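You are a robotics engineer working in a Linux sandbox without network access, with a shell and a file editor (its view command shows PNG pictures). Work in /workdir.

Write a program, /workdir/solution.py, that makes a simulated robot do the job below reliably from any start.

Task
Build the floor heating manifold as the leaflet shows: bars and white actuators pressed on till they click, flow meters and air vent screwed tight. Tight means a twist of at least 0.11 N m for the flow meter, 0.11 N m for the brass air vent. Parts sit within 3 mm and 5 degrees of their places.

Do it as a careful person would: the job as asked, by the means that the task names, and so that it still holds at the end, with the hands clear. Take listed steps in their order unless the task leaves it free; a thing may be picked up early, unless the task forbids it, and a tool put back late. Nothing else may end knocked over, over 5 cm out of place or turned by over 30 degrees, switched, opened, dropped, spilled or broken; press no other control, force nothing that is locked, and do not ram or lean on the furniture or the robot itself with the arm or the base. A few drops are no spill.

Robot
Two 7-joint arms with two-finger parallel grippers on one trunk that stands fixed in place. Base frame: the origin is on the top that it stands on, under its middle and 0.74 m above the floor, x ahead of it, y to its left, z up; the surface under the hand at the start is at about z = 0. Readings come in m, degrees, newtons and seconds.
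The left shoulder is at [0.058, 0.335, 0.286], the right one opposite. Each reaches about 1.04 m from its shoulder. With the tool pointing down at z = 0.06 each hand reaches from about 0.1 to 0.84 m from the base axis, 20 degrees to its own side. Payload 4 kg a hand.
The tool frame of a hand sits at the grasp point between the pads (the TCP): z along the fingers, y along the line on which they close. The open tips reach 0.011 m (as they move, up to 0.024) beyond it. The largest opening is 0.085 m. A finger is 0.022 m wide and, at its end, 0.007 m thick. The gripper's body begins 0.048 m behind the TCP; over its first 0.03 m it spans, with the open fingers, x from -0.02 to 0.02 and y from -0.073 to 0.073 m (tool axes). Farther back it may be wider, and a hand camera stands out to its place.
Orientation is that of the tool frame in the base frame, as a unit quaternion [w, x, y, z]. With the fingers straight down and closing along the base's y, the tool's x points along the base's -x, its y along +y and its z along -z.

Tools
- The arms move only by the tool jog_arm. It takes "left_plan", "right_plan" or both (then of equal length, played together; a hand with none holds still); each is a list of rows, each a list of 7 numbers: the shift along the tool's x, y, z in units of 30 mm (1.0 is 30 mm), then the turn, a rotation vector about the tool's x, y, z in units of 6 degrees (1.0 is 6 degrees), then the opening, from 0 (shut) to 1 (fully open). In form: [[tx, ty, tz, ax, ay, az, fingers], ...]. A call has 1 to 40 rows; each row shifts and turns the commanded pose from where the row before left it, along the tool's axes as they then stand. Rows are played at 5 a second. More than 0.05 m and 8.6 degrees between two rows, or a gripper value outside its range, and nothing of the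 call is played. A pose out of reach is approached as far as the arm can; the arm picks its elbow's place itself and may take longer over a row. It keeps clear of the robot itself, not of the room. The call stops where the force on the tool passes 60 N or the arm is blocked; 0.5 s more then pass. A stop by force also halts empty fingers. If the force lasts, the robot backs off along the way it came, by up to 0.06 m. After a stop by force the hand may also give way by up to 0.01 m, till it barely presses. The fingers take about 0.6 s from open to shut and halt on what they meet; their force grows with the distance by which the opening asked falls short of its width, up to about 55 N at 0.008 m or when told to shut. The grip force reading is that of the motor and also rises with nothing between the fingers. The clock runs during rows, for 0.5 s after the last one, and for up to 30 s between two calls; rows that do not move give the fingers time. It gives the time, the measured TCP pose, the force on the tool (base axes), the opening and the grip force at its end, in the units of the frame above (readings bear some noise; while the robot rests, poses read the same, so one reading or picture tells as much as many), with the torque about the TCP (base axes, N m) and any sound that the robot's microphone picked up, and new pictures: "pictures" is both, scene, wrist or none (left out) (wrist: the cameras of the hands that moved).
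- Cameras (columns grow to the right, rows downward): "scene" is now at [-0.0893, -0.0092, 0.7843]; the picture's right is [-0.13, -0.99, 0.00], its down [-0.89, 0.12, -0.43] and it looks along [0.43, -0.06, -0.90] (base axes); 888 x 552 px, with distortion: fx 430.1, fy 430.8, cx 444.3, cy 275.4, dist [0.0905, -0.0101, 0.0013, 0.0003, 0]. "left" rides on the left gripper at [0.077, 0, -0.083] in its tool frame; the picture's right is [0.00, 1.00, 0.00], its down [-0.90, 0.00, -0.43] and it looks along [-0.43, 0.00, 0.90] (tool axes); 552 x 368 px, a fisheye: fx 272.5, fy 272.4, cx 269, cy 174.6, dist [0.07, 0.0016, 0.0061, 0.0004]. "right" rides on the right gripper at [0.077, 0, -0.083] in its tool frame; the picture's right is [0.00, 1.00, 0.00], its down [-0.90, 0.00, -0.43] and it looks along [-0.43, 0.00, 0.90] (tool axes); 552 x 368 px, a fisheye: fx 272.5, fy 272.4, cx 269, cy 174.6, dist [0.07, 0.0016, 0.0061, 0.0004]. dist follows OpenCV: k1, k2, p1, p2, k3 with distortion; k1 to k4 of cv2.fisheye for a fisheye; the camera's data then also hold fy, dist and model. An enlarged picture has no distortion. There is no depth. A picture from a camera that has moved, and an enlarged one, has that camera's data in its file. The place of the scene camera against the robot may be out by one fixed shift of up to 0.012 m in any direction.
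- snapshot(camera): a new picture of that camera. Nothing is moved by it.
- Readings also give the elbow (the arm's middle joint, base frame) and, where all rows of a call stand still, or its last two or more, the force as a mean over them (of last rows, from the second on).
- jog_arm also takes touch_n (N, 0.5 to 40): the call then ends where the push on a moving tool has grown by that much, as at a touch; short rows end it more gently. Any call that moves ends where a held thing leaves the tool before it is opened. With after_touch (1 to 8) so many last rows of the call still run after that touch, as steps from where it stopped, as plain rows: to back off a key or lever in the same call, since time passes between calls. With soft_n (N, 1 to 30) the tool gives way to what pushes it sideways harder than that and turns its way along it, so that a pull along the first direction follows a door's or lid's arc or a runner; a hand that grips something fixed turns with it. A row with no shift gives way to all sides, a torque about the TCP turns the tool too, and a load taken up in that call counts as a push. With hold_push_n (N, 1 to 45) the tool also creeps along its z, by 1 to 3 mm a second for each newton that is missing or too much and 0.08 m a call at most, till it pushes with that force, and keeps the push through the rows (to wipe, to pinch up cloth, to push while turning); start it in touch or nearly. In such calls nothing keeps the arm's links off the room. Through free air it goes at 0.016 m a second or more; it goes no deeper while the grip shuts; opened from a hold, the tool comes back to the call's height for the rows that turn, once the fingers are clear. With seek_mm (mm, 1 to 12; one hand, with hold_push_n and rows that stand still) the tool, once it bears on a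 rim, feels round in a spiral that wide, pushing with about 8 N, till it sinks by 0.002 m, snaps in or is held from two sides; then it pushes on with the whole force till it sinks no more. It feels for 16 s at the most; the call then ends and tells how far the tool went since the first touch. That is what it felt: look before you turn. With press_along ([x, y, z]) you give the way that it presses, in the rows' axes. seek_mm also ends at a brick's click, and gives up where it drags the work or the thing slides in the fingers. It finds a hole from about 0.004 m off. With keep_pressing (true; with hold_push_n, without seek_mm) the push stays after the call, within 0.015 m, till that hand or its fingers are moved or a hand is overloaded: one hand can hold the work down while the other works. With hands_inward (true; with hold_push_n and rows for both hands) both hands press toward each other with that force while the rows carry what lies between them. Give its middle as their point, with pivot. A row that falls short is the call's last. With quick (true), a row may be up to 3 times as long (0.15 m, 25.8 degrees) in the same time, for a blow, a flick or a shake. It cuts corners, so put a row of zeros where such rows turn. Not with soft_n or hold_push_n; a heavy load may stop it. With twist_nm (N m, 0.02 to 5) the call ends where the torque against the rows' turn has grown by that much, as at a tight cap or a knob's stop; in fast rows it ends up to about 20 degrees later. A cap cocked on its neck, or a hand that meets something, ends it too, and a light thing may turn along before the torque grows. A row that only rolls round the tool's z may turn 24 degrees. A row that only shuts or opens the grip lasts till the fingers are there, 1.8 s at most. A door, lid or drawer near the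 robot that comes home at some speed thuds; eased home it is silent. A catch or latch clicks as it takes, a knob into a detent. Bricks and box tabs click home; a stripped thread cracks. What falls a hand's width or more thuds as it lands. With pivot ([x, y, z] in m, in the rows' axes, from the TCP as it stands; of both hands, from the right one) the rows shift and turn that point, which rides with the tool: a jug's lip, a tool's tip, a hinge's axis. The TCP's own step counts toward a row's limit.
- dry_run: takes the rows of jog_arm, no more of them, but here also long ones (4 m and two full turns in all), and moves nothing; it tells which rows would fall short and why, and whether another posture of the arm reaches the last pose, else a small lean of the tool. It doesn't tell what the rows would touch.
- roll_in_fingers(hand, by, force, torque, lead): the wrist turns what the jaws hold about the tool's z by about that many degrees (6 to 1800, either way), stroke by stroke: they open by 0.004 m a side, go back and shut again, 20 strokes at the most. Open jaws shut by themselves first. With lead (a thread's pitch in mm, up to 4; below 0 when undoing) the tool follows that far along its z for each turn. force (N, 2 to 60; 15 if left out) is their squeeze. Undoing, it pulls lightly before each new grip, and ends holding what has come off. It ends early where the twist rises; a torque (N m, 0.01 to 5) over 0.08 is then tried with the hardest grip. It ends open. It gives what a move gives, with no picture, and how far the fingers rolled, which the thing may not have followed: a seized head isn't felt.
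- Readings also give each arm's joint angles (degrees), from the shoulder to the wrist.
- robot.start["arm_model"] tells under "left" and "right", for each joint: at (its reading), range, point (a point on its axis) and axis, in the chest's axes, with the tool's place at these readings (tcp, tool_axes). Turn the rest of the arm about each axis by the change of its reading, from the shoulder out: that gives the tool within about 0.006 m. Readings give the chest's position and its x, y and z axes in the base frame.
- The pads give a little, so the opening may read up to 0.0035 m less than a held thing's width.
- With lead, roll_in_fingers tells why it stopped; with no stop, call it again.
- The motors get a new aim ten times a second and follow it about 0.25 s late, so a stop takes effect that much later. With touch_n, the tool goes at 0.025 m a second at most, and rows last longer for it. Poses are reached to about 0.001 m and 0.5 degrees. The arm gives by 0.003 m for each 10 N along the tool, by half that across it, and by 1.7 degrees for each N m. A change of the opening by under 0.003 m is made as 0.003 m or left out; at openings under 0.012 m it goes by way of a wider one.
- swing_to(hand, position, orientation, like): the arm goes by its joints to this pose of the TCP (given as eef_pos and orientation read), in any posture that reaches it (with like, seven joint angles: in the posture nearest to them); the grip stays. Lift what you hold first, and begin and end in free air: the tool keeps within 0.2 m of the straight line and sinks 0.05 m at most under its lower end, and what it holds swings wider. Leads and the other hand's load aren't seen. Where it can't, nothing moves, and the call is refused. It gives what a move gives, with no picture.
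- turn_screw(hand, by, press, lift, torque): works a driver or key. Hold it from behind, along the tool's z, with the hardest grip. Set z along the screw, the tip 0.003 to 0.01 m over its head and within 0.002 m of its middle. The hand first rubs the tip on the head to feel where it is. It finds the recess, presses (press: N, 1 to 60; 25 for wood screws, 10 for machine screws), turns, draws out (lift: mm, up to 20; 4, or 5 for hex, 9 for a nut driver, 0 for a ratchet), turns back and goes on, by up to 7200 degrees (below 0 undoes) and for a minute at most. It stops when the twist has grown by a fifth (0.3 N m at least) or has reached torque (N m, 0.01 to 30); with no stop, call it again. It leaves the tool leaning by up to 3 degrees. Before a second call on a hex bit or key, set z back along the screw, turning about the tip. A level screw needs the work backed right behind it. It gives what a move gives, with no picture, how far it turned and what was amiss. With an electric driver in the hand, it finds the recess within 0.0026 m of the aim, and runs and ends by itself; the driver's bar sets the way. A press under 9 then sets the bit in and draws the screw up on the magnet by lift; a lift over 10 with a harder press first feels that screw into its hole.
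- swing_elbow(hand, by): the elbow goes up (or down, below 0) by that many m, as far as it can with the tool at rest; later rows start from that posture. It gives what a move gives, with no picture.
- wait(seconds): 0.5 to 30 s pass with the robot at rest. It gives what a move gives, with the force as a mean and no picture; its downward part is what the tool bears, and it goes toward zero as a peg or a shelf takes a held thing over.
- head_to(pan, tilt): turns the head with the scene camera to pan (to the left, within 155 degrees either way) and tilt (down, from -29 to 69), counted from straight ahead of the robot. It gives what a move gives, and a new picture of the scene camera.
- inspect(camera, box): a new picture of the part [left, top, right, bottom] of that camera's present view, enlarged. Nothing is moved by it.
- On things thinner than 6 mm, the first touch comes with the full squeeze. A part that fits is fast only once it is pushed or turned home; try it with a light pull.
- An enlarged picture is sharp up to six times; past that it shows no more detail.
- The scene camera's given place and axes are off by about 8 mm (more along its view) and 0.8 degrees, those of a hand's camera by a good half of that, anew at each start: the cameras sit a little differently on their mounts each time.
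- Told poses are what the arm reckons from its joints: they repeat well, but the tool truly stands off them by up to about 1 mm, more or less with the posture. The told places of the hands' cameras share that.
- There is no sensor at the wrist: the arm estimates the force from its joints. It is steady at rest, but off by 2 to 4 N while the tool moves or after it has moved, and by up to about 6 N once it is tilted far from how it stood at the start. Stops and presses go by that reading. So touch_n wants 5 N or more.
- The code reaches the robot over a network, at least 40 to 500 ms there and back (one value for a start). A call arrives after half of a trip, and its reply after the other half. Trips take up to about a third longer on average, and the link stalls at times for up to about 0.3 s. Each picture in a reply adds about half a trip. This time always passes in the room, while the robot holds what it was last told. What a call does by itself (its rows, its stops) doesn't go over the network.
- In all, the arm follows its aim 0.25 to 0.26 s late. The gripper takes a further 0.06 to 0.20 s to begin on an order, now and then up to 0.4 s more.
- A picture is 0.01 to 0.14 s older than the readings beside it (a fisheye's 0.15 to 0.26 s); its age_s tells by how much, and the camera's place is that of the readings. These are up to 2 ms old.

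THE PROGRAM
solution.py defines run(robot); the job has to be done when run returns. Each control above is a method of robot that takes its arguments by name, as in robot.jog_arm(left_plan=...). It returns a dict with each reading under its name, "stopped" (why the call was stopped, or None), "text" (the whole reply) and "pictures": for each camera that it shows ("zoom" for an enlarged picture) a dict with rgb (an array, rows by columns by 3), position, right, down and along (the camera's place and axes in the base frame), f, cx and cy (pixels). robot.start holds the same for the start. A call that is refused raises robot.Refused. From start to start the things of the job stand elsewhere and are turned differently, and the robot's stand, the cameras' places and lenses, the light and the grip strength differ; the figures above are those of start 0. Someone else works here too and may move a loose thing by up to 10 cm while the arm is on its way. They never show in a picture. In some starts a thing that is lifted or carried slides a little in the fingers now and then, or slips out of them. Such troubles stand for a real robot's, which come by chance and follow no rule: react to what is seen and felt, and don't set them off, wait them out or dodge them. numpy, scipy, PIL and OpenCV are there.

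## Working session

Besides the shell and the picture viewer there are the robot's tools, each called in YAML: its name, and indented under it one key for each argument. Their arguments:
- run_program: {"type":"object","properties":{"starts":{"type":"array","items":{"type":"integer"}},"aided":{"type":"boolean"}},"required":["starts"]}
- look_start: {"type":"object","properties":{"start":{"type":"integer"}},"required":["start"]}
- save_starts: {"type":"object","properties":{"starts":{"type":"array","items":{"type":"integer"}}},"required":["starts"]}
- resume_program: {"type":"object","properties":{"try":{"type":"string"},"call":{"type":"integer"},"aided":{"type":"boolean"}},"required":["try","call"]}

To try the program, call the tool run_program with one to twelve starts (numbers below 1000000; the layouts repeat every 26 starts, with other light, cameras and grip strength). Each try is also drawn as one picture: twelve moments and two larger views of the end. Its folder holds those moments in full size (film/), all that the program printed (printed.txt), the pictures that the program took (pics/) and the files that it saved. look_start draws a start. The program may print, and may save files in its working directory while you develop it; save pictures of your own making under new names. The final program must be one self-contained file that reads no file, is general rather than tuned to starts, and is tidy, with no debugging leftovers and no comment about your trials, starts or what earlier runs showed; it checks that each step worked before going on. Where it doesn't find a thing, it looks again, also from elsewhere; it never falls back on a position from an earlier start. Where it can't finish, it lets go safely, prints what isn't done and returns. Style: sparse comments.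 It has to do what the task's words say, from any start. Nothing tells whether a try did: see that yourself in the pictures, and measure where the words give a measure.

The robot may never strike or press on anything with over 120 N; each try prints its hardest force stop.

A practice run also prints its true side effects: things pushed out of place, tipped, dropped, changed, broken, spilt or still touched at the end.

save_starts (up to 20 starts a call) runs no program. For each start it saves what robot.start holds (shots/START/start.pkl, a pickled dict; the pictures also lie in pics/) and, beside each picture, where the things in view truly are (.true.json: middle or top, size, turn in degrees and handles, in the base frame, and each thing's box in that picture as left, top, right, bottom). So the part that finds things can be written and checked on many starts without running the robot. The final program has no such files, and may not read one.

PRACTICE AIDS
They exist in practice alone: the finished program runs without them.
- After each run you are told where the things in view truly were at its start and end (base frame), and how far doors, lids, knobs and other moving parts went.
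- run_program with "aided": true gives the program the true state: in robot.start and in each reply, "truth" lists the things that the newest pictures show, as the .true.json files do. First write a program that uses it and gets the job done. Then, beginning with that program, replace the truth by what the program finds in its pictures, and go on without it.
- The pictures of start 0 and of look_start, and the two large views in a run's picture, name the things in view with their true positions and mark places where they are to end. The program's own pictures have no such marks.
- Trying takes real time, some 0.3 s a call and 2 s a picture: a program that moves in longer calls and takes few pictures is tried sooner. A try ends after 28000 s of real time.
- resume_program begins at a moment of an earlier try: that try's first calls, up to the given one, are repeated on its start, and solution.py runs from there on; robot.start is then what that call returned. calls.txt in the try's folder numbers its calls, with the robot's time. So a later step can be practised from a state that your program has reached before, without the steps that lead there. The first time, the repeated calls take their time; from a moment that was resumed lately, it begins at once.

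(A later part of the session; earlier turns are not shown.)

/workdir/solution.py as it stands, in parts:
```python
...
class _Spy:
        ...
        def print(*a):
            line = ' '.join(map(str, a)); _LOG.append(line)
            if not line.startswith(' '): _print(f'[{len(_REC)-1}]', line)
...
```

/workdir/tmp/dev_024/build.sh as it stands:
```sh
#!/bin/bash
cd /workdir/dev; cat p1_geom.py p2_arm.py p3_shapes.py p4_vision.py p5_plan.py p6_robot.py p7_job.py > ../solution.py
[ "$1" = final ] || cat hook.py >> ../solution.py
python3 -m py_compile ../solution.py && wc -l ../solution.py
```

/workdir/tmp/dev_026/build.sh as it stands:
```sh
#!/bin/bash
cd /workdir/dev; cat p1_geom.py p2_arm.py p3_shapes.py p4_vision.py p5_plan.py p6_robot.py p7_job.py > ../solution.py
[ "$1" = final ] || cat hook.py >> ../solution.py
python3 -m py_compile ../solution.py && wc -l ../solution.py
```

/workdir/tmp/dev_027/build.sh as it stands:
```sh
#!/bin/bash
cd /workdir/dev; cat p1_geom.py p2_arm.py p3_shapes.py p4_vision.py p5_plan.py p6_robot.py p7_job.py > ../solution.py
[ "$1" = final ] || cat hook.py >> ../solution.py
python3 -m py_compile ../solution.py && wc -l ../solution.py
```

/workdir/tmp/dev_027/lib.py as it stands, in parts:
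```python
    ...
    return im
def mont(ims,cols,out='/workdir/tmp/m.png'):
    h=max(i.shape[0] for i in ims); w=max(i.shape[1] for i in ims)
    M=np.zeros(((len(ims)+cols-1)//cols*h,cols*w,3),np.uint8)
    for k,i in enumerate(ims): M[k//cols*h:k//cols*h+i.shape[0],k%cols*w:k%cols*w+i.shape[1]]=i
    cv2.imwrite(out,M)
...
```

View /workdir/runs/030_start1024/film.png

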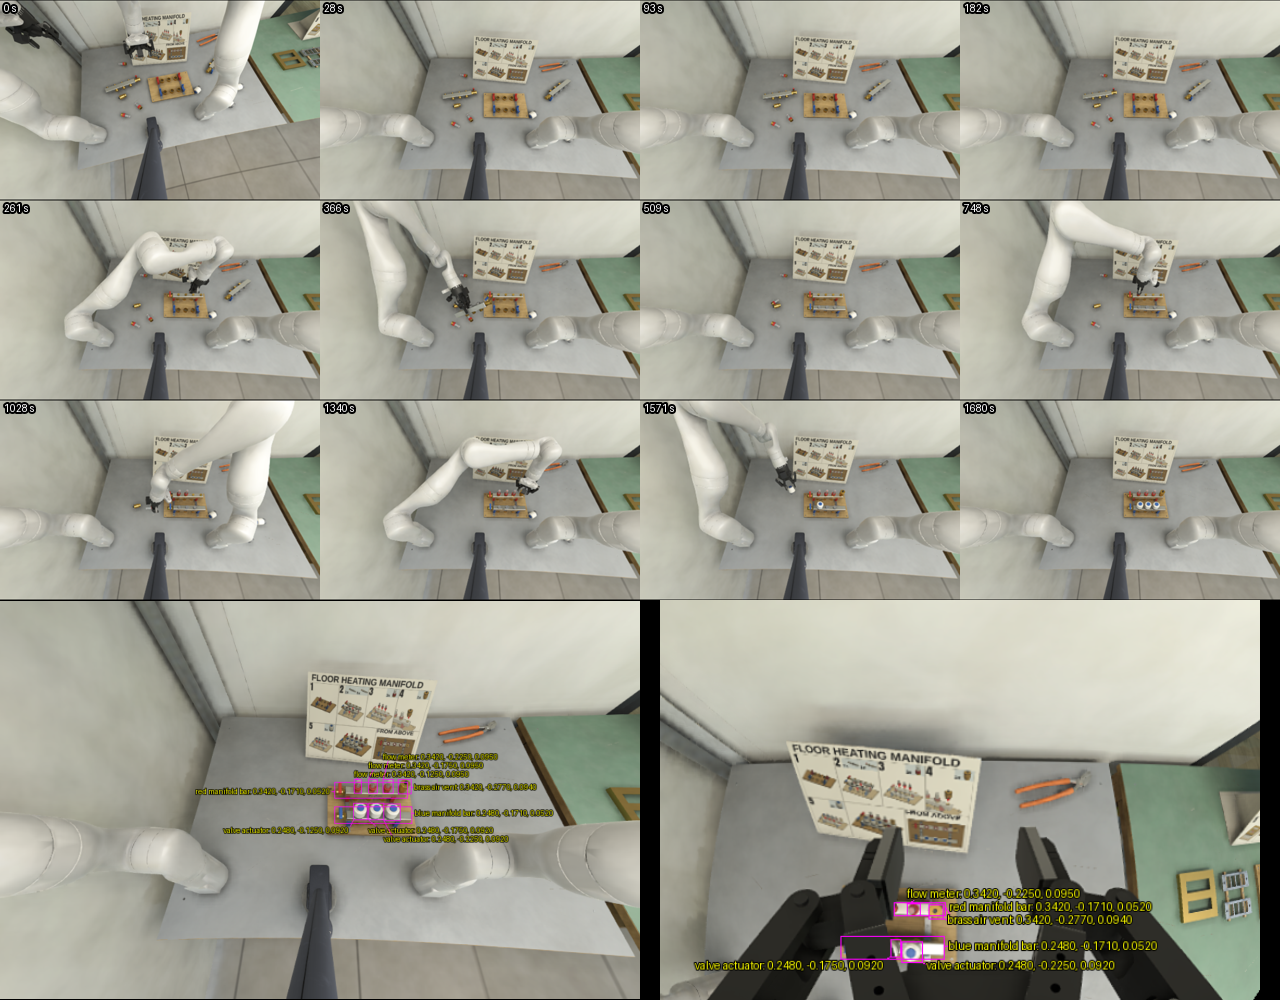

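```bash
cd /workdir; dev/build.sh final; cp solution.py tmp/final_031; python3 -m pyflakes solution.py 2>&1 | head; echo '--- suspicious:'; grep -n -i 'open(\|pickle\|truth\|debug\|todo\|trial\|workdir\|aided\|imwrite\|import ' solution.py; echo '--- prints:'; grep -n 'print(' solution.py; echo '--- comments:'; grep -n '^\s*#' solution.py | cut -c1-170; echo; head -20 solution.py; cat dev/p6_robot.py
```

```text
2013 ../solution.py
python3.13: No module named pyflakes
--- suspicious:
6:import contextlib
7:import copy
8:import functools
9:import itertools
11:import cv2
12:import numpy as np
13:from scipy.spatial.transform import Rotation
--- prints:
1984:                print(f'{name}: {slip}')
1987:                print(f'{name}: {trouble}')
2013:    print('Not fitted: ' + ', '.join(left) if left else 'The manifold is built.')
--- comments:
75:# ---------------------------------------------------------------- kinematics
169:# ---------------------------------------------------------------- shapes (sizes in mm)
405:# ---------------------------------------------------------------- pictures
731:# ---------------------------------------------------------------- planning
1091:# ---------------------------------------------------------------- the robot
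1263:# ---------------------------------------------------------------- the work place
1419:                # From afar, the shine of the steel on the board looks much like a white part.
1435:            # In the shade on the board, white is known only by not being wood; upside down, a part shows hardly any.
1464:        # An offset of the camera turns with the hand, which tells it from an error in the board's place.
1582:# ---------------------------------------------------------------- the job
1625:            # Seen from its end, a part has few edges to bear it out.

"""Builds the floor heating manifold: two bars, three flow meters, the air vent and three actuators.

Each part is found by fitting a model of it to the pictures, taken from its top (passed from hand to hand if it lies on
its side), measured in the fingers, and pressed on till it clicks or screwed on till it holds the torque.
"""
import contextlib
import copy
import functools
import itertools

import cv2
import numpy as np
from scipy.spatial.transform import Rotation

MM = 0.001
EX, EY, EZ = np.eye(3)
RANDOM = np.random.default_rng(1)


def unit(v):


# ---------------------------------------------------------------- the robot

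class Trouble(Exception):
    """A step did not work out; the job may try it again."""


class Dropped(Trouble):
    def __init__(self, kind, place):
        super().__init__(f'the {kind.name} slipped out of the fingers')
        self.kind, self.place = kind, place


class Link:
    """Passes calls to the robot, keeps its latest readings, and listens for parts that click home or pop out again."""

    def __init__(self, robot):
        self.robot, self.state, self.clicked, self.clicks = robot, dict(robot.start), False, 0

    def call(self, name, **args):
        try:
            reply = getattr(self.robot, name)(**args)
        except self.robot.Refused as refusal:
            raise Trouble(f'{name} was refused: {refusal}') from None
        self.state.update(reply)
        heard = str(reply.get('heard'))
        self.clicked = 'snap' in heard or self.clicked and 'pop' not in heard
        self.clicks += ('snap' in heard) - ('pop' in heard)
        return reply


def between(A, B, step, degrees=7):
    """Evenly spaced poses from A (left out) to B."""
    distance, swing = gap(A, B)
    n = int(max(distance / step, swing / degrees)) + 1
    spin = rotvec(A[:3, :3].T @ B[:3, :3])
    return [pose(A[:3, 3] + u * (B[:3, 3] - A[:3, 3]), A[:3, :3] @ rotation(u * spin)) for u in np.arange(1, n + 1) / n]


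class Hand:
    """One arm with its gripper and its camera. kind and held tell what it holds and where, in the tool's frame;
    trail lists the places that lead back out of a tight spot."""

    def __init__(self, link, side):
        self.link, self.side, self.sign = link, side, 1 if side == 'left' else -1
        self.arm = Arm(link.state['arm_model'][side], pose(link.state['chest position']))
        self.lens = View(link.state['pictures'][side])
        self.mount, self.correction = inverse(self.T) @ self.lens.T, np.eye(4)
        self.kind, self.held, self.grip, self.from_top = None, None, 0, False
        self.opening, self.home, self.trail = 0.085, None, []

    def reading(self, name):
        return np.array(self.link.state[f'{self.side}_{name}'], float)

    @property
    def T(self):
        return pose(self.reading('eef_pos'), Rotation.from_quat(np.roll(self.reading('orientation'), -1)).as_matrix())

    @property
    def q(self):
        return self.reading('joint angles')

    @property
    def width(self):
        return float(np.clip(self.reading('grip_width'), 0, 0.085))

    @property
    def ready(self):
        """Whether the part is held as it has to be for fitting."""
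        return self.from_top and self.held[2, 2] < -0.85

    def load(self):
        return [(self.kind.solids, self.T @ self.held)] if self.kind else []

    def bodies(self, q=None):
        return [arm_body(self.arm, self.q if q is None else q), hand_body(self.T if q is None else self.arm.fk(q), self.width)]

    def effort(self, Q):
        """The cost of going to these postures, which is higher with a load."""
        return np.abs(Q - self.q).max(1, initial=0) / (80 if self.kind else 300)

    def check_load(self):
        if self.kind and self.opening == 0 and self.width < min(self.grip - 3 * MM, self.kind.top_width - 4 * MM):
            kind, self.kind = self.kind, None
            raise Dropped(kind, apply(self.T @ self.held, kind.middle))

    def play(self, poses, **options):
        """Leads the tool through the poses, a row for each, and gives the last reply."""
        poses, reply = [self.T, *poses], {}
        steps = [inverse(A) @ B for A, B in zip(poses, poses[1:])]
        rows = [[*(S[:3, 3] / 0.03).round(6).tolist(), *(np.degrees(rotvec(S)) / 6).round(6).tolist(), self.opening / 0.085]
                for S in steps]
        while rows and not reply.get('stopped'):
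            reply, rows = self.link.call('jog_arm', **{f'{self.side}_plan': rows[:40]}, **options), rows[40:]
        self.check_load()
        return reply

    def line(self, goal, step=0.02):
        for _ in range(3):
            stopped = self.play(between(self.T, goal, step))['stopped']
            if stopped or gap(self.T, goal)[0] < 1.8 * MM:
                break
        if stopped or gap(self.T, goal)[0] > 5 * MM:
            raise Trouble(f'the {self.side} hand did not get through: {stopped or "out of reach"}')

    def touch(self, goal, force):
        """Goes slowly towards the goal, and tells whether it met something on the way."""
        return bool(self.play(between(self.T, goal, 3 * MM), touch_n=force)['stopped'])

    def hold(self, force, **options):
        """Presses straight down with that force."""
        rows = [[0] * 6 + [self.opening / 0.085]] * 10
        return self.link.call('jog_arm', **{f'{self.side}_plan': rows}, hold_push_n=force, press_along=(-self.T[2, :3]).tolist(), **options)

    def fingers(self, opening):
        self.opening = float(np.clip(opening, 0, 0.085))
        self.play([self.T])

    def take(self, kind, held, widths, from_top):
        self.fingers(0)
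        if not min(widths) - 3 * MM < self.width < max(widths) + 4 * MM:
            raise Trouble(f'the fingers shut to {self.width / MM:.0f} mm on the {kind.name}')
        self.kind, self.held, self.grip, self.from_top = kind, held, self.width, from_top

    def let_go(self, play):
        self.kind = None
        self.fingers(self.width + play)

    def mark(self, by=0):
        self.trail.append(self.T[:3, 3] + by)

    def back_out(self):
        while self.trail:
            self.line(pose(self.trail.pop(), self.T[:3, :3]))

    def swing_to(self, T, q):
        orientation = np.roll(Rotation.from_matrix(T[:3, :3]).as_quat(), 1)
        return self.link.call('swing_to', hand=self.side, position=T[:3, 3].tolist(), orientation=orientation.tolist(), like=q.tolist())

    def relax(self):
        """Makes the measured pose the commanded one, which pressing leaves deeper and aside."""
        with contextlib.suppress(Trouble):
            self.swing_to(self.T, self.q)

    def swing(self, q, tries=2):
        """Goes to the posture along a straight line of joint angles."""
        for goal in np.linspace(self.q, q, int(np.abs(q - self.q).max() / 70) + 2)[1:]:
            try:
                reply = self.swing_to(self.arm.fk(goal), goal)
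            except Trouble:
                if not tries:
                    raise
                self.swing((self.q + goal) / 2, tries - 1)
                self.swing(goal, tries - 1)
                continue
            self.check_load()
            if reply['stopped']:
                raise Trouble(f'the {self.side} arm was stopped: {reply["stopped"]}')

    def picture(self, target=None, radius=0):
        """The whole view of the hand's camera, or the part round the target, enlarged; placed by the tool's reading."""
        if target is None:
            picture = self.link.call('snapshot', camera=self.side)['pictures'][self.side]
        else:
            camera = self.T @ self.mount @ self.correction
            ring = frame(target - camera[:3, 3], camera[:3, 1])[:, :2].T * radius
            uv = self.lens.project(target + np.vstack([ring, -ring]), camera)
            side = int(np.clip(np.ptp(uv, axis=0).max(), 60, min(self.lens.shape)))
            corner = np.clip(uv.mean(0) - side / 2, 0, np.array(self.lens.shape[::-1]) - side).astype(int)
            picture = self.link.call('inspect', camera=self.side, box=[*corner.tolist(), *(corner + side).tolist()])['pictures']['zoom']
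        return dict(picture, position=self.T[:3, 3] - frame(picture['along'], picture['down']) @ inverse(self.mount)[:3, 3])
```

```bash
cd /workdir; python3 - <<'EOF'
import ast,re
s=open('solution.py').read();t=ast.parse(s)
names=set()
for n in ast.walk(t):
    if isinstance(n,(ast.FunctionDef,ast.ClassDef)): names.add(n.name)
for n in t.body:
    if isinstance(n,ast.Import): names|={a.asname or a.name for a in n.names}
    if isinstance(n,ast.Assign): names|={x.id for g in n.targets for x in ast.walk(g) if isinstance(x,ast.Name)}
print('used only once:',[n for n in sorted(names) if len(re.findall(r'\b'+n+r'\b',s))<2])
print('longest line',max(map(len,s.split('\n'))))
EOF
```

```text
used only once: ['run']
longest line 143
```

run_program:
  starts: [1033,1034,1035,1036,1037,1038,1039,1040,1041,1042,1043,1044]
  aided: false

```text
start 1033: the program ran to its end; ended at 1526 s after 491 calls; force stops 0; side effects: none; picture: runs/031_start1033/film.png
truly, at the start (base frame, m): red manifold bar middle [0.466, 0.211, 0.018], turned 153.0 degrees; blue manifold bar middle [0.387, -0.579, 0.018], turned 67.0 degrees; flow meter middle [0.427, -0.025, 0.012], turned -24.0 degrees; valve actuator middle [0.35, -0.381, 0.02], turned -16.0 degrees; flow meter middle [0.215, 0.125, 0.012], turned -90.0 degrees; valve actuator middle [0.112, -0.649, 0.02], turned -23.0 degrees; flow meter middle [0.479, 0.062, 0.012], turned -164.0 degrees; valve actuator middle [0.23, -0.38, 0.02], turned -120.0 degrees; brass air vent middle [0.311, 0.044, 0.015], turned 46.0 degrees; manifold leaflet middle [0.576, -0.202, 0.133], turned -93.0 degrees
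truly, at the end (base frame, m): red manifold bar middle [0.342, -0.171, 0.052], turned -90.0 degrees; blue manifold bar middle [0.248, -0.171, 0.052], turned -90.0 degrees; flow meter middle [0.342, -0.175, 0.095], turned 13.0 degrees; valve actuator middle [0.248, -0.125, 0.092], turned -120.0 degrees; flow meter middle [0.342, -0.225, 0.095], turned 90.0 degrees; valve actuator middle [0.248, -0.225, 0.092], turned -120.0 degrees; flow meter middle [0.342, -0.125, 0.095], turned -30.0 degrees; valve actuator middle [0.248, -0.175, 0.092], turned 108.0 degrees; brass air vent middle [0.342, -0.277, 0.094], turned 54.0 degrees
flow meter: no way was found for the left hand
The manifold is built.

start 1034: the program ran to its end; ended at 1857 s after 661 calls; force stops 0; side effects: none; picture: runs/031_start1034/film.png
truly, at the start (base frame, m): red manifold bar middle [0.224, 0.526, 0.018], turned -82.0 degrees; blue manifold bar middle [0.362, -0.415, 0.018], turned 156.0 degrees; flow meter middle [0.08, 0.198, 0.012], turned 48.0 degrees; valve actuator middle [0.233, -0.267, 0.02], turned -3.0 degrees; flow meter middle [0.285, 0.338, 0.012], turned 162.0 degrees; valve actuator middle [0.474, -0.263, 0.02], turned 73.0 degrees; flow meter middle [0.333, 0.273, 0.012], turned 172.0 degrees; valve actuator middle [0.092, 0.09, 0.02], turned 60.0 degrees; brass air vent middle [0.364, 0.019, 0.015], turned 41.0 degrees; manifold leaflet middle [0.513, 0.035, 0.133], turned -91.0 degrees
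truly, at the end (base frame, m): red manifold bar middle [0.292, 0.079, 0.052], turned -90.0 degrees; blue manifold bar middle [0.198, 0.079, 0.052], turned -90.0 degrees; flow meter middle [0.292, 0.025, 0.095], turned 38.0 degrees; valve actuator middle [0.198, 0.075, 0.092], turned -113.0 degrees; flow meter middle [0.292, 0.125, 0.095], turned -59.0 degrees; valve actuator middle [0.198, 0.025, 0.092], turned 72.0 degrees; flow meter middle [0.292, 0.075, 0.095], turned 2.0 degrees; valve actuator middle [0.198, 0.125, 0.092], turned 102.0 degrees; brass air vent middle [0.292, -0.027, 0.094], turned 122.0 degrees
flow meter: the flow meter slipped out of the fingers
actuator: the actuator slipped out of the fingers
actuator: the actuator slipped out of the fingers
actuator: the actuator slipped out of the fingers
actuator: the actuator has slid in the fingers
The manifold is built.

start 1035: the program ran to its end; ended at 1543 s after 512 calls; force stops 0; side effects: none; picture: runs/031_start1035/film.png
truly, at the start (base frame, m): red manifold bar middle [0.477, 0.099, 0.018], turned 177.0 degrees; blue manifold bar middle [0.467, -0.587, 0.018], turned 93.0 degrees; flow meter middle [0.169, -0.072, 0.012], turned -29.0 degrees; valve actuator middle [0.303, -0.36, 0.02], turned -137.0 degrees; flow meter middle [0.116, 0.081, 0.012], turned 85.0 degrees; valve actuator middle [0.301, -0.671, 0.02], turned -167.0 degrees; flow meter middle [0.201, 0.079, 0.012], turned 117.0 degrees; valve actuator middle [0.215, -0.508, 0.02], turned 0.0 degrees; brass air vent middle [0.296, 0.123, 0.015], turned 81.0 degrees; manifold leaflet middle [0.562, -0.178, 0.133], turned -85.0 degrees
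truly, at the end (base frame, m): red manifold bar middle [0.342, -0.171, 0.052], turned -90.0 degrees; blue manifold bar middle [0.248, -0.171, 0.052], turned -90.0 degrees; flow meter middle [0.342, -0.225, 0.095], turned 26.0 degrees; valve actuator middle [0.248, -0.175, 0.092], turned 108.0 degrees; flow meter middle [0.342, -0.175, 0.095], turned -1.0 degrees; valve actuator middle [0.248, -0.125, 0.092], turned -120.0 degrees; flow meter middle [0.342, -0.125, 0.095], turned -56.0 degrees; valve actuator middle [0.248, -0.225, 0.092], turned 131.0 degrees; brass air vent middle [0.342, -0.277, 0.094], turned 32.0 degrees
The manifold is built.

start 1036: the program ran to its end; ended at 1530 s after 533 calls; force stops 0; side effects: none; picture: runs/031_start1036/film.png
truly, at the start (base frame, m): red manifold bar middle [0.442, 0.101, 0.018], turned 154.0 degrees; blue manifold bar middle [0.295, -0.66, 0.018], turned 27.0 degrees; flow meter middle [0.43, -0.31, 0.012], turned -95.0 degrees; valve actuator middle [0.276, -0.451, 0.02], turned -101.0 degrees; flow meter middle [0.219, 0.098, 0.012], turned -127.0 degrees; valve actuator middle [0.407, -0.499, 0.02], turned 32.0 degrees; flow meter middle [0.223, -0.047, 0.012], turned -120.0 degrees; valve actuator middle [0.133, -0.494, 0.02], turned -129.0 degrees; brass air vent middle [0.353, -0.046, 0.015], turned 35.0 degrees; manifold leaflet middle [0.575, -0.224, 0.133], turned -86.0 degrees
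truly, at the end (base frame, m): red manifold bar middle [0.342, -0.221, 0.052], turned -90.0 degrees; blue manifold bar middle [0.248, -0.221, 0.052], turned -90.0 degrees; flow meter middle [0.342, -0.275, 0.095], turned 34.0 degrees; valve actuator middle [0.248, -0.225, 0.092], turned 47.0 degrees; flow meter middle [0.342, -0.225, 0.095], turned 9.0 degrees; valve actuator middle [0.248, -0.275, 0.092], turned 60.0 degrees; flow meter middle [0.342, -0.175, 0.095], turned 4.0 degrees; valve actuator middle [0.248, -0.175, 0.092], turned -58.0 degrees; brass air vent middle [0.342, -0.327, 0.094], turned 29.0 degrees
actuator: the actuator is not where it was
The manifold is built.

start 1037: the program ran to its end; ended at 1911 s after 766 calls; force stops 0; side effects: none; picture: runs/031_start1037/film.png
truly, at the start (base frame, m): red manifold bar middle [0.418, 0.185, 0.018], turned 25.0 degrees; blue manifold bar middle [0.4, -0.586, 0.018], turned 165.0 degrees; flow meter middle [0.129, 0.172, 0.012], turned 36.0 degrees; valve actuator middle [0.319, -0.383, 0.02], turned -21.0 degrees; flow meter middle [0.338, 0.009, 0.012], turned 63.0 degrees; valve actuator middle [0.169, -0.371, 0.02], turned -115.0 degrees; flow meter middle [0.183, 0.068, 0.011], turned -158.0 degrees; valve actuator middle [0.063, -0.483, 0.02], turned 33.0 degrees; brass air vent middle [0.205, 0.123, 0.015], turned 133.0 degrees; manifold leaflet middle [0.528, -0.218, 0.133], turned -93.0 degrees
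truly, at the end (base frame, m): red manifold bar middle [0.292, -0.171, 0.053], turned -90.0 degrees; blue manifold bar middle [0.147, -0.178, 0.044], turned -54.0 degrees; flow meter middle [0.292, -0.175, 0.096], turned -86.0 degrees; valve actuator middle [0.218, 0.064, 0.026], turned -63.0 degrees; flow meter middle [0.292, -0.225, 0.096], turned -161.0 degrees; valve actuator middle [0.169, -0.371, 0.02], turned -115.0 degrees; flow meter middle [0.292, -0.125, 0.096], turned -73.0 degrees; valve actuator middle [0.063, -0.483, 0.02], turned 33.0 degrees; brass air vent middle [0.292, -0.277, 0.095], turned 145.0 degrees
red bar: the red bar slipped out of the fingers
flow meter: the flow meter slipped out of the fingers
flow meter: the fingers found nothing to turn
actuator: the actuator did not click
actuator: the actuator did not click
actuator: the actuator did not click
actuator: the actuator did not click
actuator: the actuator did not click
actuator: the actuator slipped out of the fingers
actuator: the actuator did not click
actuator: the actuator did not click
actuator: the actuator did not click
Not fitted: actuator, actuator, actuator

start 1038: the program ran to its end; ended at 8482 s after 3209 calls; force stops 0; side effects: mf actuator1 on the floor; picture: runs/031_start1038/film.png
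truly, at the start (base frame, m): red manifold bar middle [0.17, 0.441, 0.018], turned -4.0 degrees; blue manifold bar middle [0.369, -0.297, 0.018], turned 80.0 degrees; flow meter middle [0.234, 0.353, 0.012], turned 80.0 degrees; valve actuator middle [0.223, -0.107, 0.02], turned -115.0 degrees; flow meter middle [0.181, 0.327, 0.012], turned -85.0 degrees; valve actuator middle [0.404, -0.044, 0.02], turned 19.0 degrees; flow meter middle [0.25, 0.533, 0.012], turned -125.0 degrees; valve actuator middle [0.125, -0.222, 0.02], turned 15.0 degrees; brass air vent middle [0.365, 0.265, 0.015], turned 128.0 degrees; manifold leaflet middle [0.554, 0.063, 0.133], turned -90.0 degrees
truly, at the end (base frame, m): red manifold bar middle [0.292, 0.079, 0.052], turned -90.0 degrees; blue manifold bar middle [0.198, 0.079, 0.052], turned -90.0 degrees; flow meter middle [0.292, 0.125, 0.095], turned 30.0 degrees; valve actuator middle [0.198, 0.125, 0.092], turned 179.0 degrees; flow meter middle [0.292, 0.025, 0.095], turned 66.0 degrees; flow meter middle [0.292, 0.075, 0.095], turned -15.0 degrees; valve actuator middle [0.198, 0.075, 0.092], turned 156.0 degrees; brass air vent middle [0.292, -0.027, 0.094], turned 114.0 degrees
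flow meter: the flow meter slipped out of the fingers
flow meter: the flow meter slipped out of the fingers
flow meter: the flow meter slipped out of the fingers
actuator: the actuator slipped out of the fingers
actuator: the actuator slipped out of the fingers
actuator: no actuator is to be found
actuator: no actuator is to be found
actuator: no actuator is to be found
actuator: no actuator is to be found
actuator: no actuator is to be found
actuator: no actuator is to be found
actuator: no actuator is to be found
actuator: no actuator is to be found
Not fitted: actuator

start 1039: the program ran to its end; ended at 1424 s after 496 calls; force stops 0; side effects: none; picture: runs/031_start1039/film.png
truly, at the start (base frame, m): red manifold bar middle [0.509, 0.191, 0.018], turned 54.0 degrees; blue manifold bar middle [0.452, -0.639, 0.018], turned 68.0 degrees; flow meter middle [0.344, 0.062, 0.012], turned -133.0 degrees; valve actuator middle [0.416, -0.292, 0.02], turned -120.0 degrees; flow meter middle [0.247, 0.14, 0.012], turned 84.0 degrees; valve actuator middle [0.255, -0.609, 0.02], turned 114.0 degrees; flow meter middle [0.169, 0.203, 0.012], turned -34.0 degrees; valve actuator middle [0.311, -0.413, 0.02], turned 54.0 degrees; brass air vent middle [0.424, -0.112, 0.015], turned -117.0 degrees; manifold leaflet middle [0.571, -0.164, 0.133], turned -89.0 degrees
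truly, at the end (base frame, m): red manifold bar middle [0.342, -0.171, 0.052], turned -90.0 degrees; blue manifold bar middle [0.248, -0.171, 0.052], turned -90.0 degrees; flow meter middle [0.342, -0.175, 0.095], turned 30.0 degrees; valve actuator middle [0.248, -0.225, 0.092], turned 35.0 degrees; flow meter middle [0.342, -0.125, 0.095], turned 1.0 degrees; valve actuator middle [0.248, -0.125, 0.092], turned -133.0 degrees; flow meter middle [0.342, -0.225, 0.095], turned 95.0 degrees; valve actuator middle [0.248, -0.175, 0.092], turned 37.0 degrees; brass air vent middle [0.342, -0.277, 0.094], turned 79.0 degrees
actuator: the actuator is not where it was
The manifold is built.

start 1040: the program ran to its end; ended at 1391 s after 478 calls; force stops 0; side effects: none; picture: runs/031_start1040/film.png
truly, at the start (base frame, m): red manifold bar middle [0.415, 0.292, 0.018], turned -116.0 degrees; blue manifold bar middle [0.319, -0.288, 0.018], turned -175.0 degrees; flow meter middle [0.168, -0.018, 0.012], turned -105.0 degrees; valve actuator middle [0.321, -0.432, 0.02], turned 5.0 degrees; flow meter middle [0.123, 0.219, 0.012], turned -42.0 degrees; valve actuator middle [0.495, -0.43, 0.02], turned -100.0 degrees; flow meter middle [0.224, 0.349, 0.012], turned -121.0 degrees; valve actuator middle [0.421, -0.175, 0.02], turned 80.0 degrees; brass air vent middle [0.245, 0.156, 0.015], turned 167.0 degrees; manifold leaflet middle [0.576, -0.112, 0.133], turned -86.0 degrees
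truly, at the end (base frame, m): red manifold bar middle [0.342, -0.071, 0.052], turned -90.0 degrees; blue manifold bar middle [0.248, -0.071, 0.052], turned -90.0 degrees; flow meter middle [0.342, -0.025, 0.095], turned -66.0 degrees; valve actuator middle [0.248, -0.075, 0.092], turned -77.0 degrees; flow meter middle [0.342, -0.125, 0.095], turned -59.0 degrees; valve actuator middle [0.248, -0.125, 0.092], turned -121.0 degrees; flow meter middle [0.342, -0.075, 0.095], turned -46.0 degrees; valve actuator middle [0.248, -0.025, 0.092], turned -9.0 degrees; brass air vent middle [0.342, -0.177, 0.094], turned 2.0 degrees
The manifold is built.

start 1041: the program ran to its end; ended at 1532 s after 542 calls; force stops 0; side effects: none; picture: runs/031_start1041/film.png
truly, at the start (base frame, m): red manifold bar middle [0.387, 0.395, 0.018], turned -25.0 degrees; blue manifold bar middle [0.325, -0.51, 0.018], turned -82.0 degrees; flow meter middle [0.139, 0.105, 0.012], turned 36.0 degrees; valve actuator middle [0.543, -0.331, 0.02], turned -56.0 degrees; flow meter middle [0.41, 0.016, 0.012], turned 78.0 degrees; valve actuator middle [0.083, -0.163, 0.02], turned 170.0 degrees; flow meter middle [0.274, 0.157, 0.012], turned -89.0 degrees; valve actuator middle [0.135, -0.428, 0.02], turned -89.0 degrees; brass air vent middle [0.326, 0.254, 0.015], turned 162.0 degrees; manifold leaflet middle [0.589, -0.007, 0.133], turned -87.0 degrees
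truly, at the end (base frame, m): red manifold bar middle [0.342, -0.071, 0.052], turned -90.0 degrees; blue manifold bar middle [0.248, -0.071, 0.052], turned -90.0 degrees; flow meter middle [0.342, -0.075, 0.095], turned -29.0 degrees; valve actuator middle [0.248, -0.025, 0.092], turned 0.0 degrees; flow meter middle [0.342, -0.125, 0.095], turned 41.0 degrees; valve actuator middle [0.248, -0.125, 0.092], turned 168.0 degrees; flow meter middle [0.342, -0.025, 0.095], turned -30.0 degrees; valve actuator middle [0.248, -0.075, 0.092], turned -120.0 degrees; brass air vent middle [0.342, -0.177, 0.094], turned 32.0 degrees
blue bar: the blue bar slipped out of the fingers
actuator: the actuator slipped out of the fingers
actuator: the actuator slipped out of the fingers
The manifold is built.

start 1042: the program ran to its end; ended at 1307 s after 450 calls; force stops 0; side effects: none; picture: runs/031_start1042/film.png
truly, at the start (base frame, m): red manifold bar middle [0.385, 0.169, 0.018], turned -171.0 degrees; blue manifold bar middle [0.442, -0.503, 0.018], turned 55.0 degrees; flow meter middle [0.303, 0.374, 0.012], turned -8.0 degrees; valve actuator middle [0.443, -0.173, 0.02], turned -32.0 degrees; flow meter middle [0.105, 0.203, 0.012], turned -134.0 degrees; valve actuator middle [0.313, -0.34, 0.02], turned 87.0 degrees; flow meter middle [0.203, 0.096, 0.012], turned -21.0 degrees; valve actuator middle [0.234, -0.433, 0.02], turned -104.0 degrees; brass air vent middle [0.115, 0.116, 0.015], turned 7.0 degrees; manifold leaflet middle [0.587, -0.088, 0.133], turned -90.0 degrees
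truly, at the end (base frame, m): red manifold bar middle [0.342, -0.071, 0.052], turned -90.0 degrees; blue manifold bar middle [0.248, -0.071, 0.052], turned -90.0 degrees; flow meter middle [0.342, -0.025, 0.095], turned -90.0 degrees; valve actuator middle [0.248, -0.075, 0.092], turned 160.0 degrees; flow meter middle [0.342, -0.125, 0.095], turned -47.0 degrees; valve actuator middle [0.248, -0.025, 0.092], turned 102.0 degrees; flow meter middle [0.342, -0.075, 0.095], turned -57.0 degrees; valve actuator middle [0.248, -0.125, 0.092], turned -102.0 degrees; brass air vent middle [0.342, -0.177, 0.094], turned -59.0 degrees
The manifold is built.

start 1043: the program ran to its end; ended at 6085 s after 2395 calls; force stops 0; side effects: mf actuator1 on the floor; picture: runs/031_start1043/film.png
truly, at the start (base frame, m): red manifold bar middle [0.261, 0.029, 0.018], turned 10.0 degrees; blue manifold bar middle [0.317, -0.595, 0.018], turned -159.0 degrees; flow meter middle [0.438, -0.102, 0.012], turned -86.0 degrees; valve actuator middle [0.171, -0.104, 0.02], turned 107.0 degrees; flow meter middle [0.333, 0.155, 0.012], turned -15.0 degrees; valve actuator middle [0.242, -0.35, 0.02], turned -19.0 degrees; flow meter middle [0.463, 0.133, 0.012], turned -88.0 degrees; valve actuator middle [0.157, -0.397, 0.02], turned -17.0 degrees; brass air vent middle [0.246, 0.122, 0.015], turned -72.0 degrees; manifold leaflet middle [0.583, -0.222, 0.133], turned -89.0 degrees
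truly, at the end (base frame, m): red manifold bar middle [0.342, -0.171, 0.052], turned -90.0 degrees; blue manifold bar middle [0.248, -0.171, 0.052], turned -90.0 degrees; flow meter middle [0.342, -0.225, 0.095], turned 91.0 degrees; valve actuator middle [0.248, -0.125, 0.092], turned 115.0 degrees; flow meter middle [0.342, -0.125, 0.095], turned -57.0 degrees; flow meter middle [0.342, -0.175, 0.095], turned -56.0 degrees; valve actuator middle [0.248, -0.175, 0.092], turned 47.0 degrees; brass air vent middle [0.342, -0.277, 0.094], turned 62.0 degrees
actuator: the actuator slipped out of the fingers
actuator: the actuator slipped out of the fingers
actuator: the actuator slipped out of the fingers
actuator: no way was found for the left hand
actuator: no way was found for the left hand
actuator: no actuator is to be found
actuator: no actuator is to be found
actuator: no actuator is to be found
actuator: no actuator is to be found
actuator: no actuator is to be found
actuator: no actuator is to be found
actuator: no actuator is to be found
actuator: no actuator is to be found
Not fitted: actuator

start 1044: the program ran to its end; ended at 1439 s after 468 calls; force stops 0; side effects: none; picture: runs/031_start1044/film.png
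truly, at the start (base frame, m): red manifold bar middle [0.367, 0.498, 0.018], turned 21.0 degrees; blue manifold bar middle [0.408, -0.294, 0.018], turned -166.0 degrees; flow meter middle [0.462, 0.343, 0.012], turned 138.0 degrees; valve actuator middle [0.296, -0.191, 0.02], turned 171.0 degrees; flow meter middle [0.339, 0.335, 0.012], turned 19.0 degrees; valve actuator middle [0.17, 0.012, 0.02], turned -112.0 degrees; flow meter middle [0.162, 0.313, 0.012], turned -120.0 degrees; valve actuator middle [0.209, -0.324, 0.02], turned -137.0 degrees; brass air vent middle [0.141, 0.131, 0.015], turned 82.0 degrees; manifold leaflet middle [0.596, 0.037, 0.133], turned -96.0 degrees
truly, at the end (base frame, m): red manifold bar middle [0.342, 0.029, 0.052], turned -90.0 degrees; blue manifold bar middle [0.248, 0.029, 0.052], turned -90.0 degrees; flow meter middle [0.342, 0.075, 0.095], turned -88.0 degrees; valve actuator middle [0.248, 0.075, 0.092], turned -120.0 degrees; flow meter middle [0.342, 0.025, 0.095], turned 63.0 degrees; valve actuator middle [0.248, 0.025, 0.092], turned -113.0 degrees; flow meter middle [0.342, -0.025, 0.095], turned -149.0 degrees; valve actuator middle [0.248, -0.025, 0.092], turned -120.0 degrees; brass air vent middle [0.342, -0.077, 0.094], turned -76.0 degrees
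The manifold is built.
```

```bash
cd /workdir; ls runs/031_start1037; ls runs/031_start1037/pics | wc -l; head -5 runs/031_start1037/calls.txt | cut -c1-250; grep -n -i 'heard\|snap\|pop\|thud' runs/031_start1037/calls.txt | grep -v snapshot | cut -c1-220 | head -40; df -h /workdir | tail -1
```

```text
calls.txt
film
film.png
pics
printed.txt
solution.py
274
1 0.2 s snapshot
2 2.5 s jog_arm
3 3.8 s jog_arm
4 5.8 s swing_to
5 7.8 s swing_to
/dev/vda        252G  7.4G   74G  10% /
```

View /workdir/runs/031_start1037/film.png

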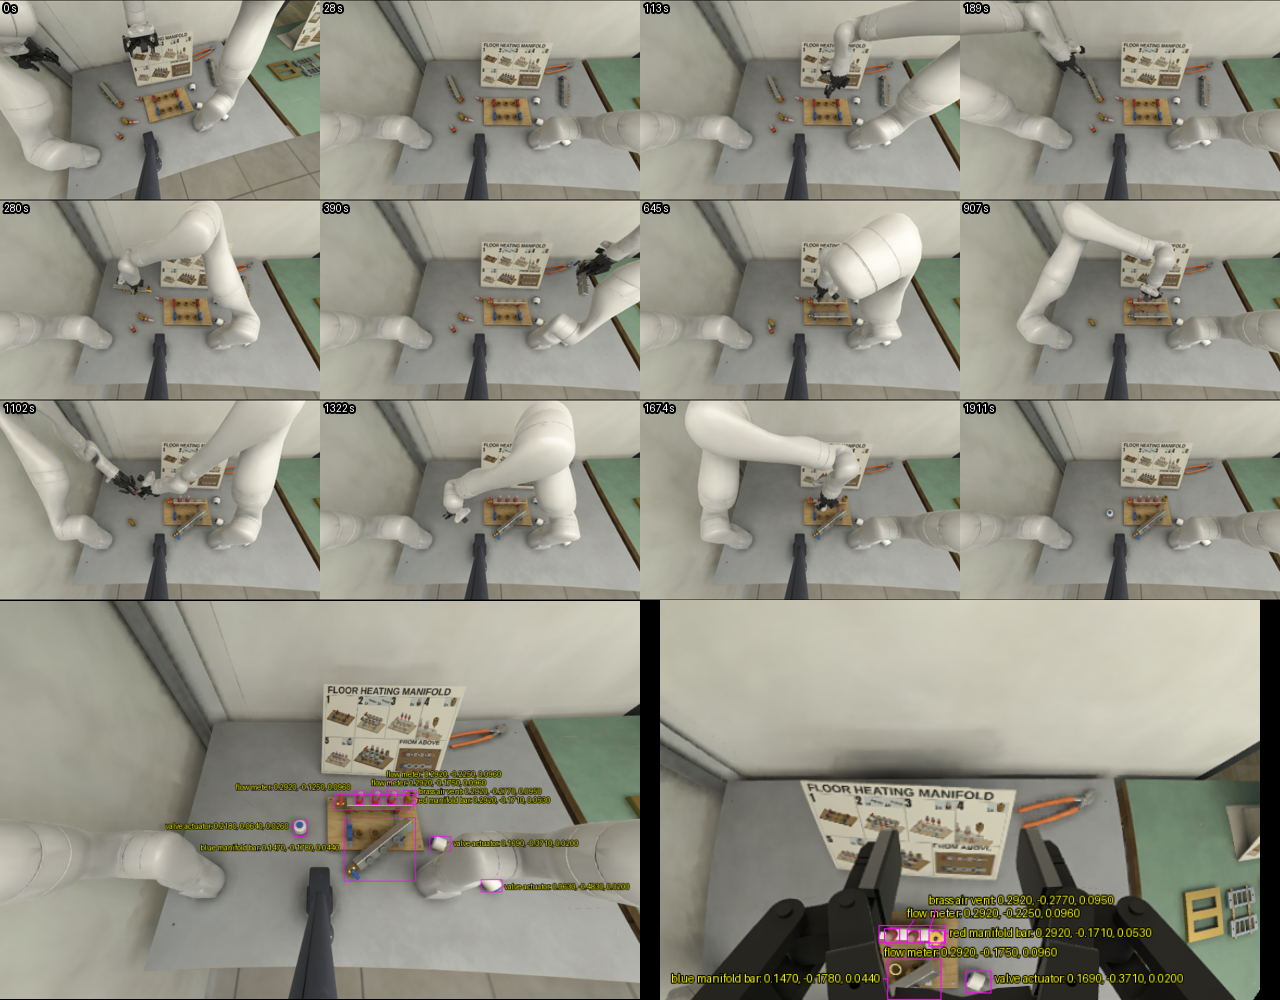

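```bash
cd /workdir; awk '$2>=800 && $2<=1120' runs/031_start1037/calls.txt | tr '\n' ';' | cut -c1-3500; echo; ls runs/031_start1037/pics | grep png | tr '\n' ' ' | cut -c1-2500; echo; cat runs/031_start1037/pics/$(ls runs/031_start1037/pics | grep json | sed -n 70p)
```

```text
304 801.2 s swing_to;305 803.7 s swing_to;306 804.6 s jog_arm;307 804.8 s inspect;308 805.1 s inspect;309 807.0 s jog_arm;310 809.9 s jog_arm;311 811.2 s jog_arm;312 812.3 s jog_arm;313 813.8 s jog_arm;314 817.4 s swing_to;315 821.2 s swing_to;316 823.0 s swing_to;317 824.6 s swing_to;318 826.3 s swing_to;319 828.0 s swing_to;320 834.6 s swing_to;321 836.5 s swing_to;322 838.3 s swing_to;323 840.2 s swing_to;324 841.2 s swing_to;325 841.3 s inspect;326 842.7 s jog_arm;327 842.9 s inspect;328 844.5 s jog_arm;329 846.4 s jog_arm;330 851.1 s jog_arm;331 852.0 s swing_to;332 853.1 s jog_arm;333 857.9 s jog_arm;334 907.2 s roll_in_fingers;335 947.5 s roll_in_fingers;336 948.5 s jog_arm;337 950.2 s jog_arm;338 951.5 s jog_arm;339 954.4 s swing_to;340 958.2 s jog_arm;341 960.9 s jog_arm;342 961.8 s jog_arm;343 962.7 s jog_arm;344 963.6 s jog_arm;345 964.6 s swing_to;346 965.7 s jog_arm;347 966.6 s jog_arm;348 968.1 s swing_to;349 971.9 s jog_arm;350 974.6 s jog_arm;351 975.5 s jog_arm;352 976.4 s jog_arm;353 977.2 s jog_arm;354 978.3 s swing_to;355 979.4 s jog_arm;356 980.5 s jog_arm;357 985.2 s swing_to;358 988.7 s swing_to;359 988.8 s snapshot;360 994.9 s swing_to;361 998.9 s swing_to;362 999.1 s inspect;363 1002.6 s swing_to;364 1002.8 s inspect;365 1006.4 s swing_to;366 1009.5 s swing_to;367 1009.7 s inspect;368 1020.8 s swing_to;369 1022.2 s jog_arm;370 1026.3 s swing_to;371 1027.2 s jog_arm;372 1027.4 s inspect;373 1029.1 s jog_arm;374 1029.3 s inspect;375 1032.3 s jog_arm;376 1034.0 s jog_arm;377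 1035.1 s jog_arm;378 1036.0 s jog_arm;379 1037.3 s jog_arm;380 1038.2 s jog_arm;381 1044.9 s swing_to;382 1047.1 s swing_to;383 1048.8 s jog_arm;384 1052.0 s jog_arm;385 1053.1 s jog_arm;386 1054.1 s jog_arm;387 1055.8 s jog_arm;388 1060.3 s swing_to;389 1060.5 s inspect;390 1062.8 s jog_arm;391 1066.0 s swing_to;392 1066.9 s jog_arm;393 1067.1 s inspect;394 1068.9 s jog_arm;395 1069.1 s inspect;396 1072.0 s jog_arm;397 1073.2 s jog_arm;398 1074.3 s jog_arm;399 1075.6 s jog_arm;400 1075.8 s inspect;401 1082.7 s swing_to;402 1084.9 s swing_to;403 1087.1 s swing_to;404 1089.6 s swing_to;405 1089.8 s inspect;406 1091.3 s jog_arm;407 1094.9 s swing_to;408 1098.4 s swing_to;409 1099.3 s jog_arm;410 1099.5 s inspect;411 1099.8 s inspect;412 1101.7 s jog_arm;413 1104.6 s jog_arm;414 1105.8 s jog_arm;415 1107.1 s jog_arm;416 1108.6 s jog_arm;417 1111.7 s swing_to;418 1114.9 s swing_to;419 1117.0 s swing_to;420 1118.9 s swing_to;421 1119.1 s inspect;

000_left.png 000_right.png 000_scene.png 001_scene.png 017_scene.png 018_scene.png 021_zoom.png 025_zoom.png 032_zoom.png 035_zoom.png 039_zoom.png 043_zoom.png 046_zoom.png 053_zoom.png 057_scene.png 060_zoom.png 067_zoom.png 069_zoom.png 075_zoom.png 082_left.png 085_zoom.png 091_zoom.png 093_zoom.png 098_zoom.png 104_zoom.png 110_zoom.png 111_zoom.png 130_zoom.png 132_zoom.png 144_zoom.png 149_zoom.png 151_zoom.png 156_zoom.png 161_zoom.png 168_zoom.png 169_zoom.png 185_zoom.png 187_zoom.png 195_zoom.png 199_zoom.png 202_zoom.png 207_zoom.png 211_left.png 213_zoom.png 218_zoom.png 220_zoom.png 225_zoom.png 229_zoom.png 235_zoom.png 236_zoom.png 246_zoom.png 248_zoom.png 265_zoom.png 270_zoom.png 272_zoom.png 278_zoom.png 281_zoom.png 286_zoom.png 287_zoom.png 299_zoom.png 301_zoom.png 303_zoom.png 319_zoom.png 321_zoom.png 329_zoom.png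 331_zoom.png 336_zoom.png 342_zoom.png 347_zoom.png 348_zoom.png 366_zoom.png 368_zoom.png 402_scene.png 405_zoom.png 407_zoom.png 410_zoom.png 415_zoom.png 417_zoom.png 433_zoom.png 437_zoom.png 439_zoom.png 444_zoom.png 449_zoom.png 454_zoom.png 455_zoom.png 466_zoom.png 468_zoom.png 505_zoom.png 514_zoom.png 516_zoom.png 521_zoom.png 527_zoom.png 531_zoom.png 532_zoom.png 545_zoom.png 547_zoom.png 563_zoom.png 567_zoom.png 569_zoom.png 575_zoom.png 581_zoom.png 585_zoom.png 586_zoom.png 597_zoom.png 599_zoom.png 611_zoom.png 613_zoom.png 615_zoom.png 637_zoom.png 649_zoom.png 651_zoom.png 656_zoom.png 658_zoom.png 660_zoom.png 672_zoom.png 676_zoom.png 678_zoom.png 689_zoom.png 691_zoom.png 693_zoom.png 710_zoom.png 716_zoom.png 718_zoom.png 732_zoom.png 743_left.png 753_zoom.png 758_zoom.png 760_zoom.png 765_zoom.png 768_zoom.png 770_zoom.png 782_zoom.png 787_zoom.png 790_zoom.png 799_zoom.png 802_zoom.png 804_zoom.png 

{"position": [0.2924, 0.0107, 0.1133], "right": [-0.9026, 0.4304, 0.0049], "down": [0.1432, 0.2894, 0.9465], "along": [0.4059, 0.855, -0.3228], "f": 411.8, "cx": 263.3, "cy": 171.3, "age_s": 0.205}
```

```bash
cd /workdir; cat > tmp/mp.py <<'EOF'
import sys,glob,cv2,numpy as np
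run,cols,size=sys.argv[1],int(sys.argv[2]),int(sys.argv[3]);ims=[]
for n in sys.argv[4:]:
    f=glob.glob(f'/workdir/runs/{run}/pics/{int(n):03d}_*.png')[0];im=cv2.imread(f)
    if 'scene' in f: im=im[60:500,230:670]
    s=size/max(im.shape[:2]);im=cv2.resize(im,None,fx=s,fy=s,interpolation=cv2.INTER_AREA if s<1 else cv2.INTER_CUBIC)
    c=np.zeros((size,size,3),np.uint8);c[:min(size,im.shape[0]),:min(size,im.shape[1])]=im[:size,:size]
    cv2.putText(c,f.split('/')[-1][:-4],(4,16),0,.55,(0,255,255),2);ims.append(c)
while len(ims)%cols: ims.append(0*ims[0])
cv2.imwrite('/workdir/tmp/m.png',np.vstack([np.hstack(ims[i:i+cols]) for i in range(0,len(ims),cols)]))
EOF
python3 tmp/mp.py 031_start1037 4 330 299 301 303 319 347 366 368 402 405 407 410 415; awk '$2>=560 && $2<=802' runs/031_start1037/calls.txt | tr '\n' ';' | sed 's/swing_to/sw/g;s/jog_arm/jog/g;s/ s / /g' | cut -c1-2500
```

```text
222 604.5 roll_in_fingers;223 645.4 roll_in_fingers;224 646.5 jog;225 648.1 jog;226 653.8 sw;227 658.1 sw;228 661.8 sw;229 662.0 inspect;230 666.9 sw;231 668.0 jog;232 671.3 sw;233 672.1 jog;234 672.4 inspect;235 674.4 jog;236 674.5 inspect;237 677.4 jog;238 678.7 jog;239 679.8 jog;240 681.0 jog;241 681.2 inspect;242 688.5 sw;243 690.8 sw;244 690.9 inspect;245 692.5 jog;246 695.1 sw;247 697.6 sw;248 698.5 jog;249 698.7 inspect;250 699.0 inspect;251 700.8 jog;252 703.5 jog;253 704.8 jog;254 705.9 jog;255 707.5 jog;256 710.9 sw;257 714.1 sw;258 716.8 sw;259 718.8 sw;260 720.6 sw;261 720.8 inspect;262 722.2 jog;263 722.4 inspect;264 723.9 jog;265 724.0 inspect;266 725.9 jog;267 727.7 jog;268 732.4 jog;269 733.3 sw;270 734.6 jog;271 739.5 jog;272 742.0 roll_in_fingers;273 743.1 jog;274 744.5 jog;275 747.1 sw;276 749.3 sw;277 751.6 sw;278 753.5 sw;279 755.8 sw;280 756.0 inspect;281 761.3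 sw;282 761.5 inspect;283 763.9 jog;284 766.0 sw;285 768.1 sw;286 770.2 sw;287 772.3 sw;288 774.4 sw;289 775.3 jog;290 775.4 inspect;291 777.1 jog;292 777.3 inspect;293 780.1 jog;294 781.4 jog;295 782.5 jog;296 783.8 jog;297 784.0 inspect;298 791.1 sw;299 793.1 sw;300 795.3 sw;301 797.6 sw;302 797.8 inspect;303 799.2 jog;304 801.2 sw;
```

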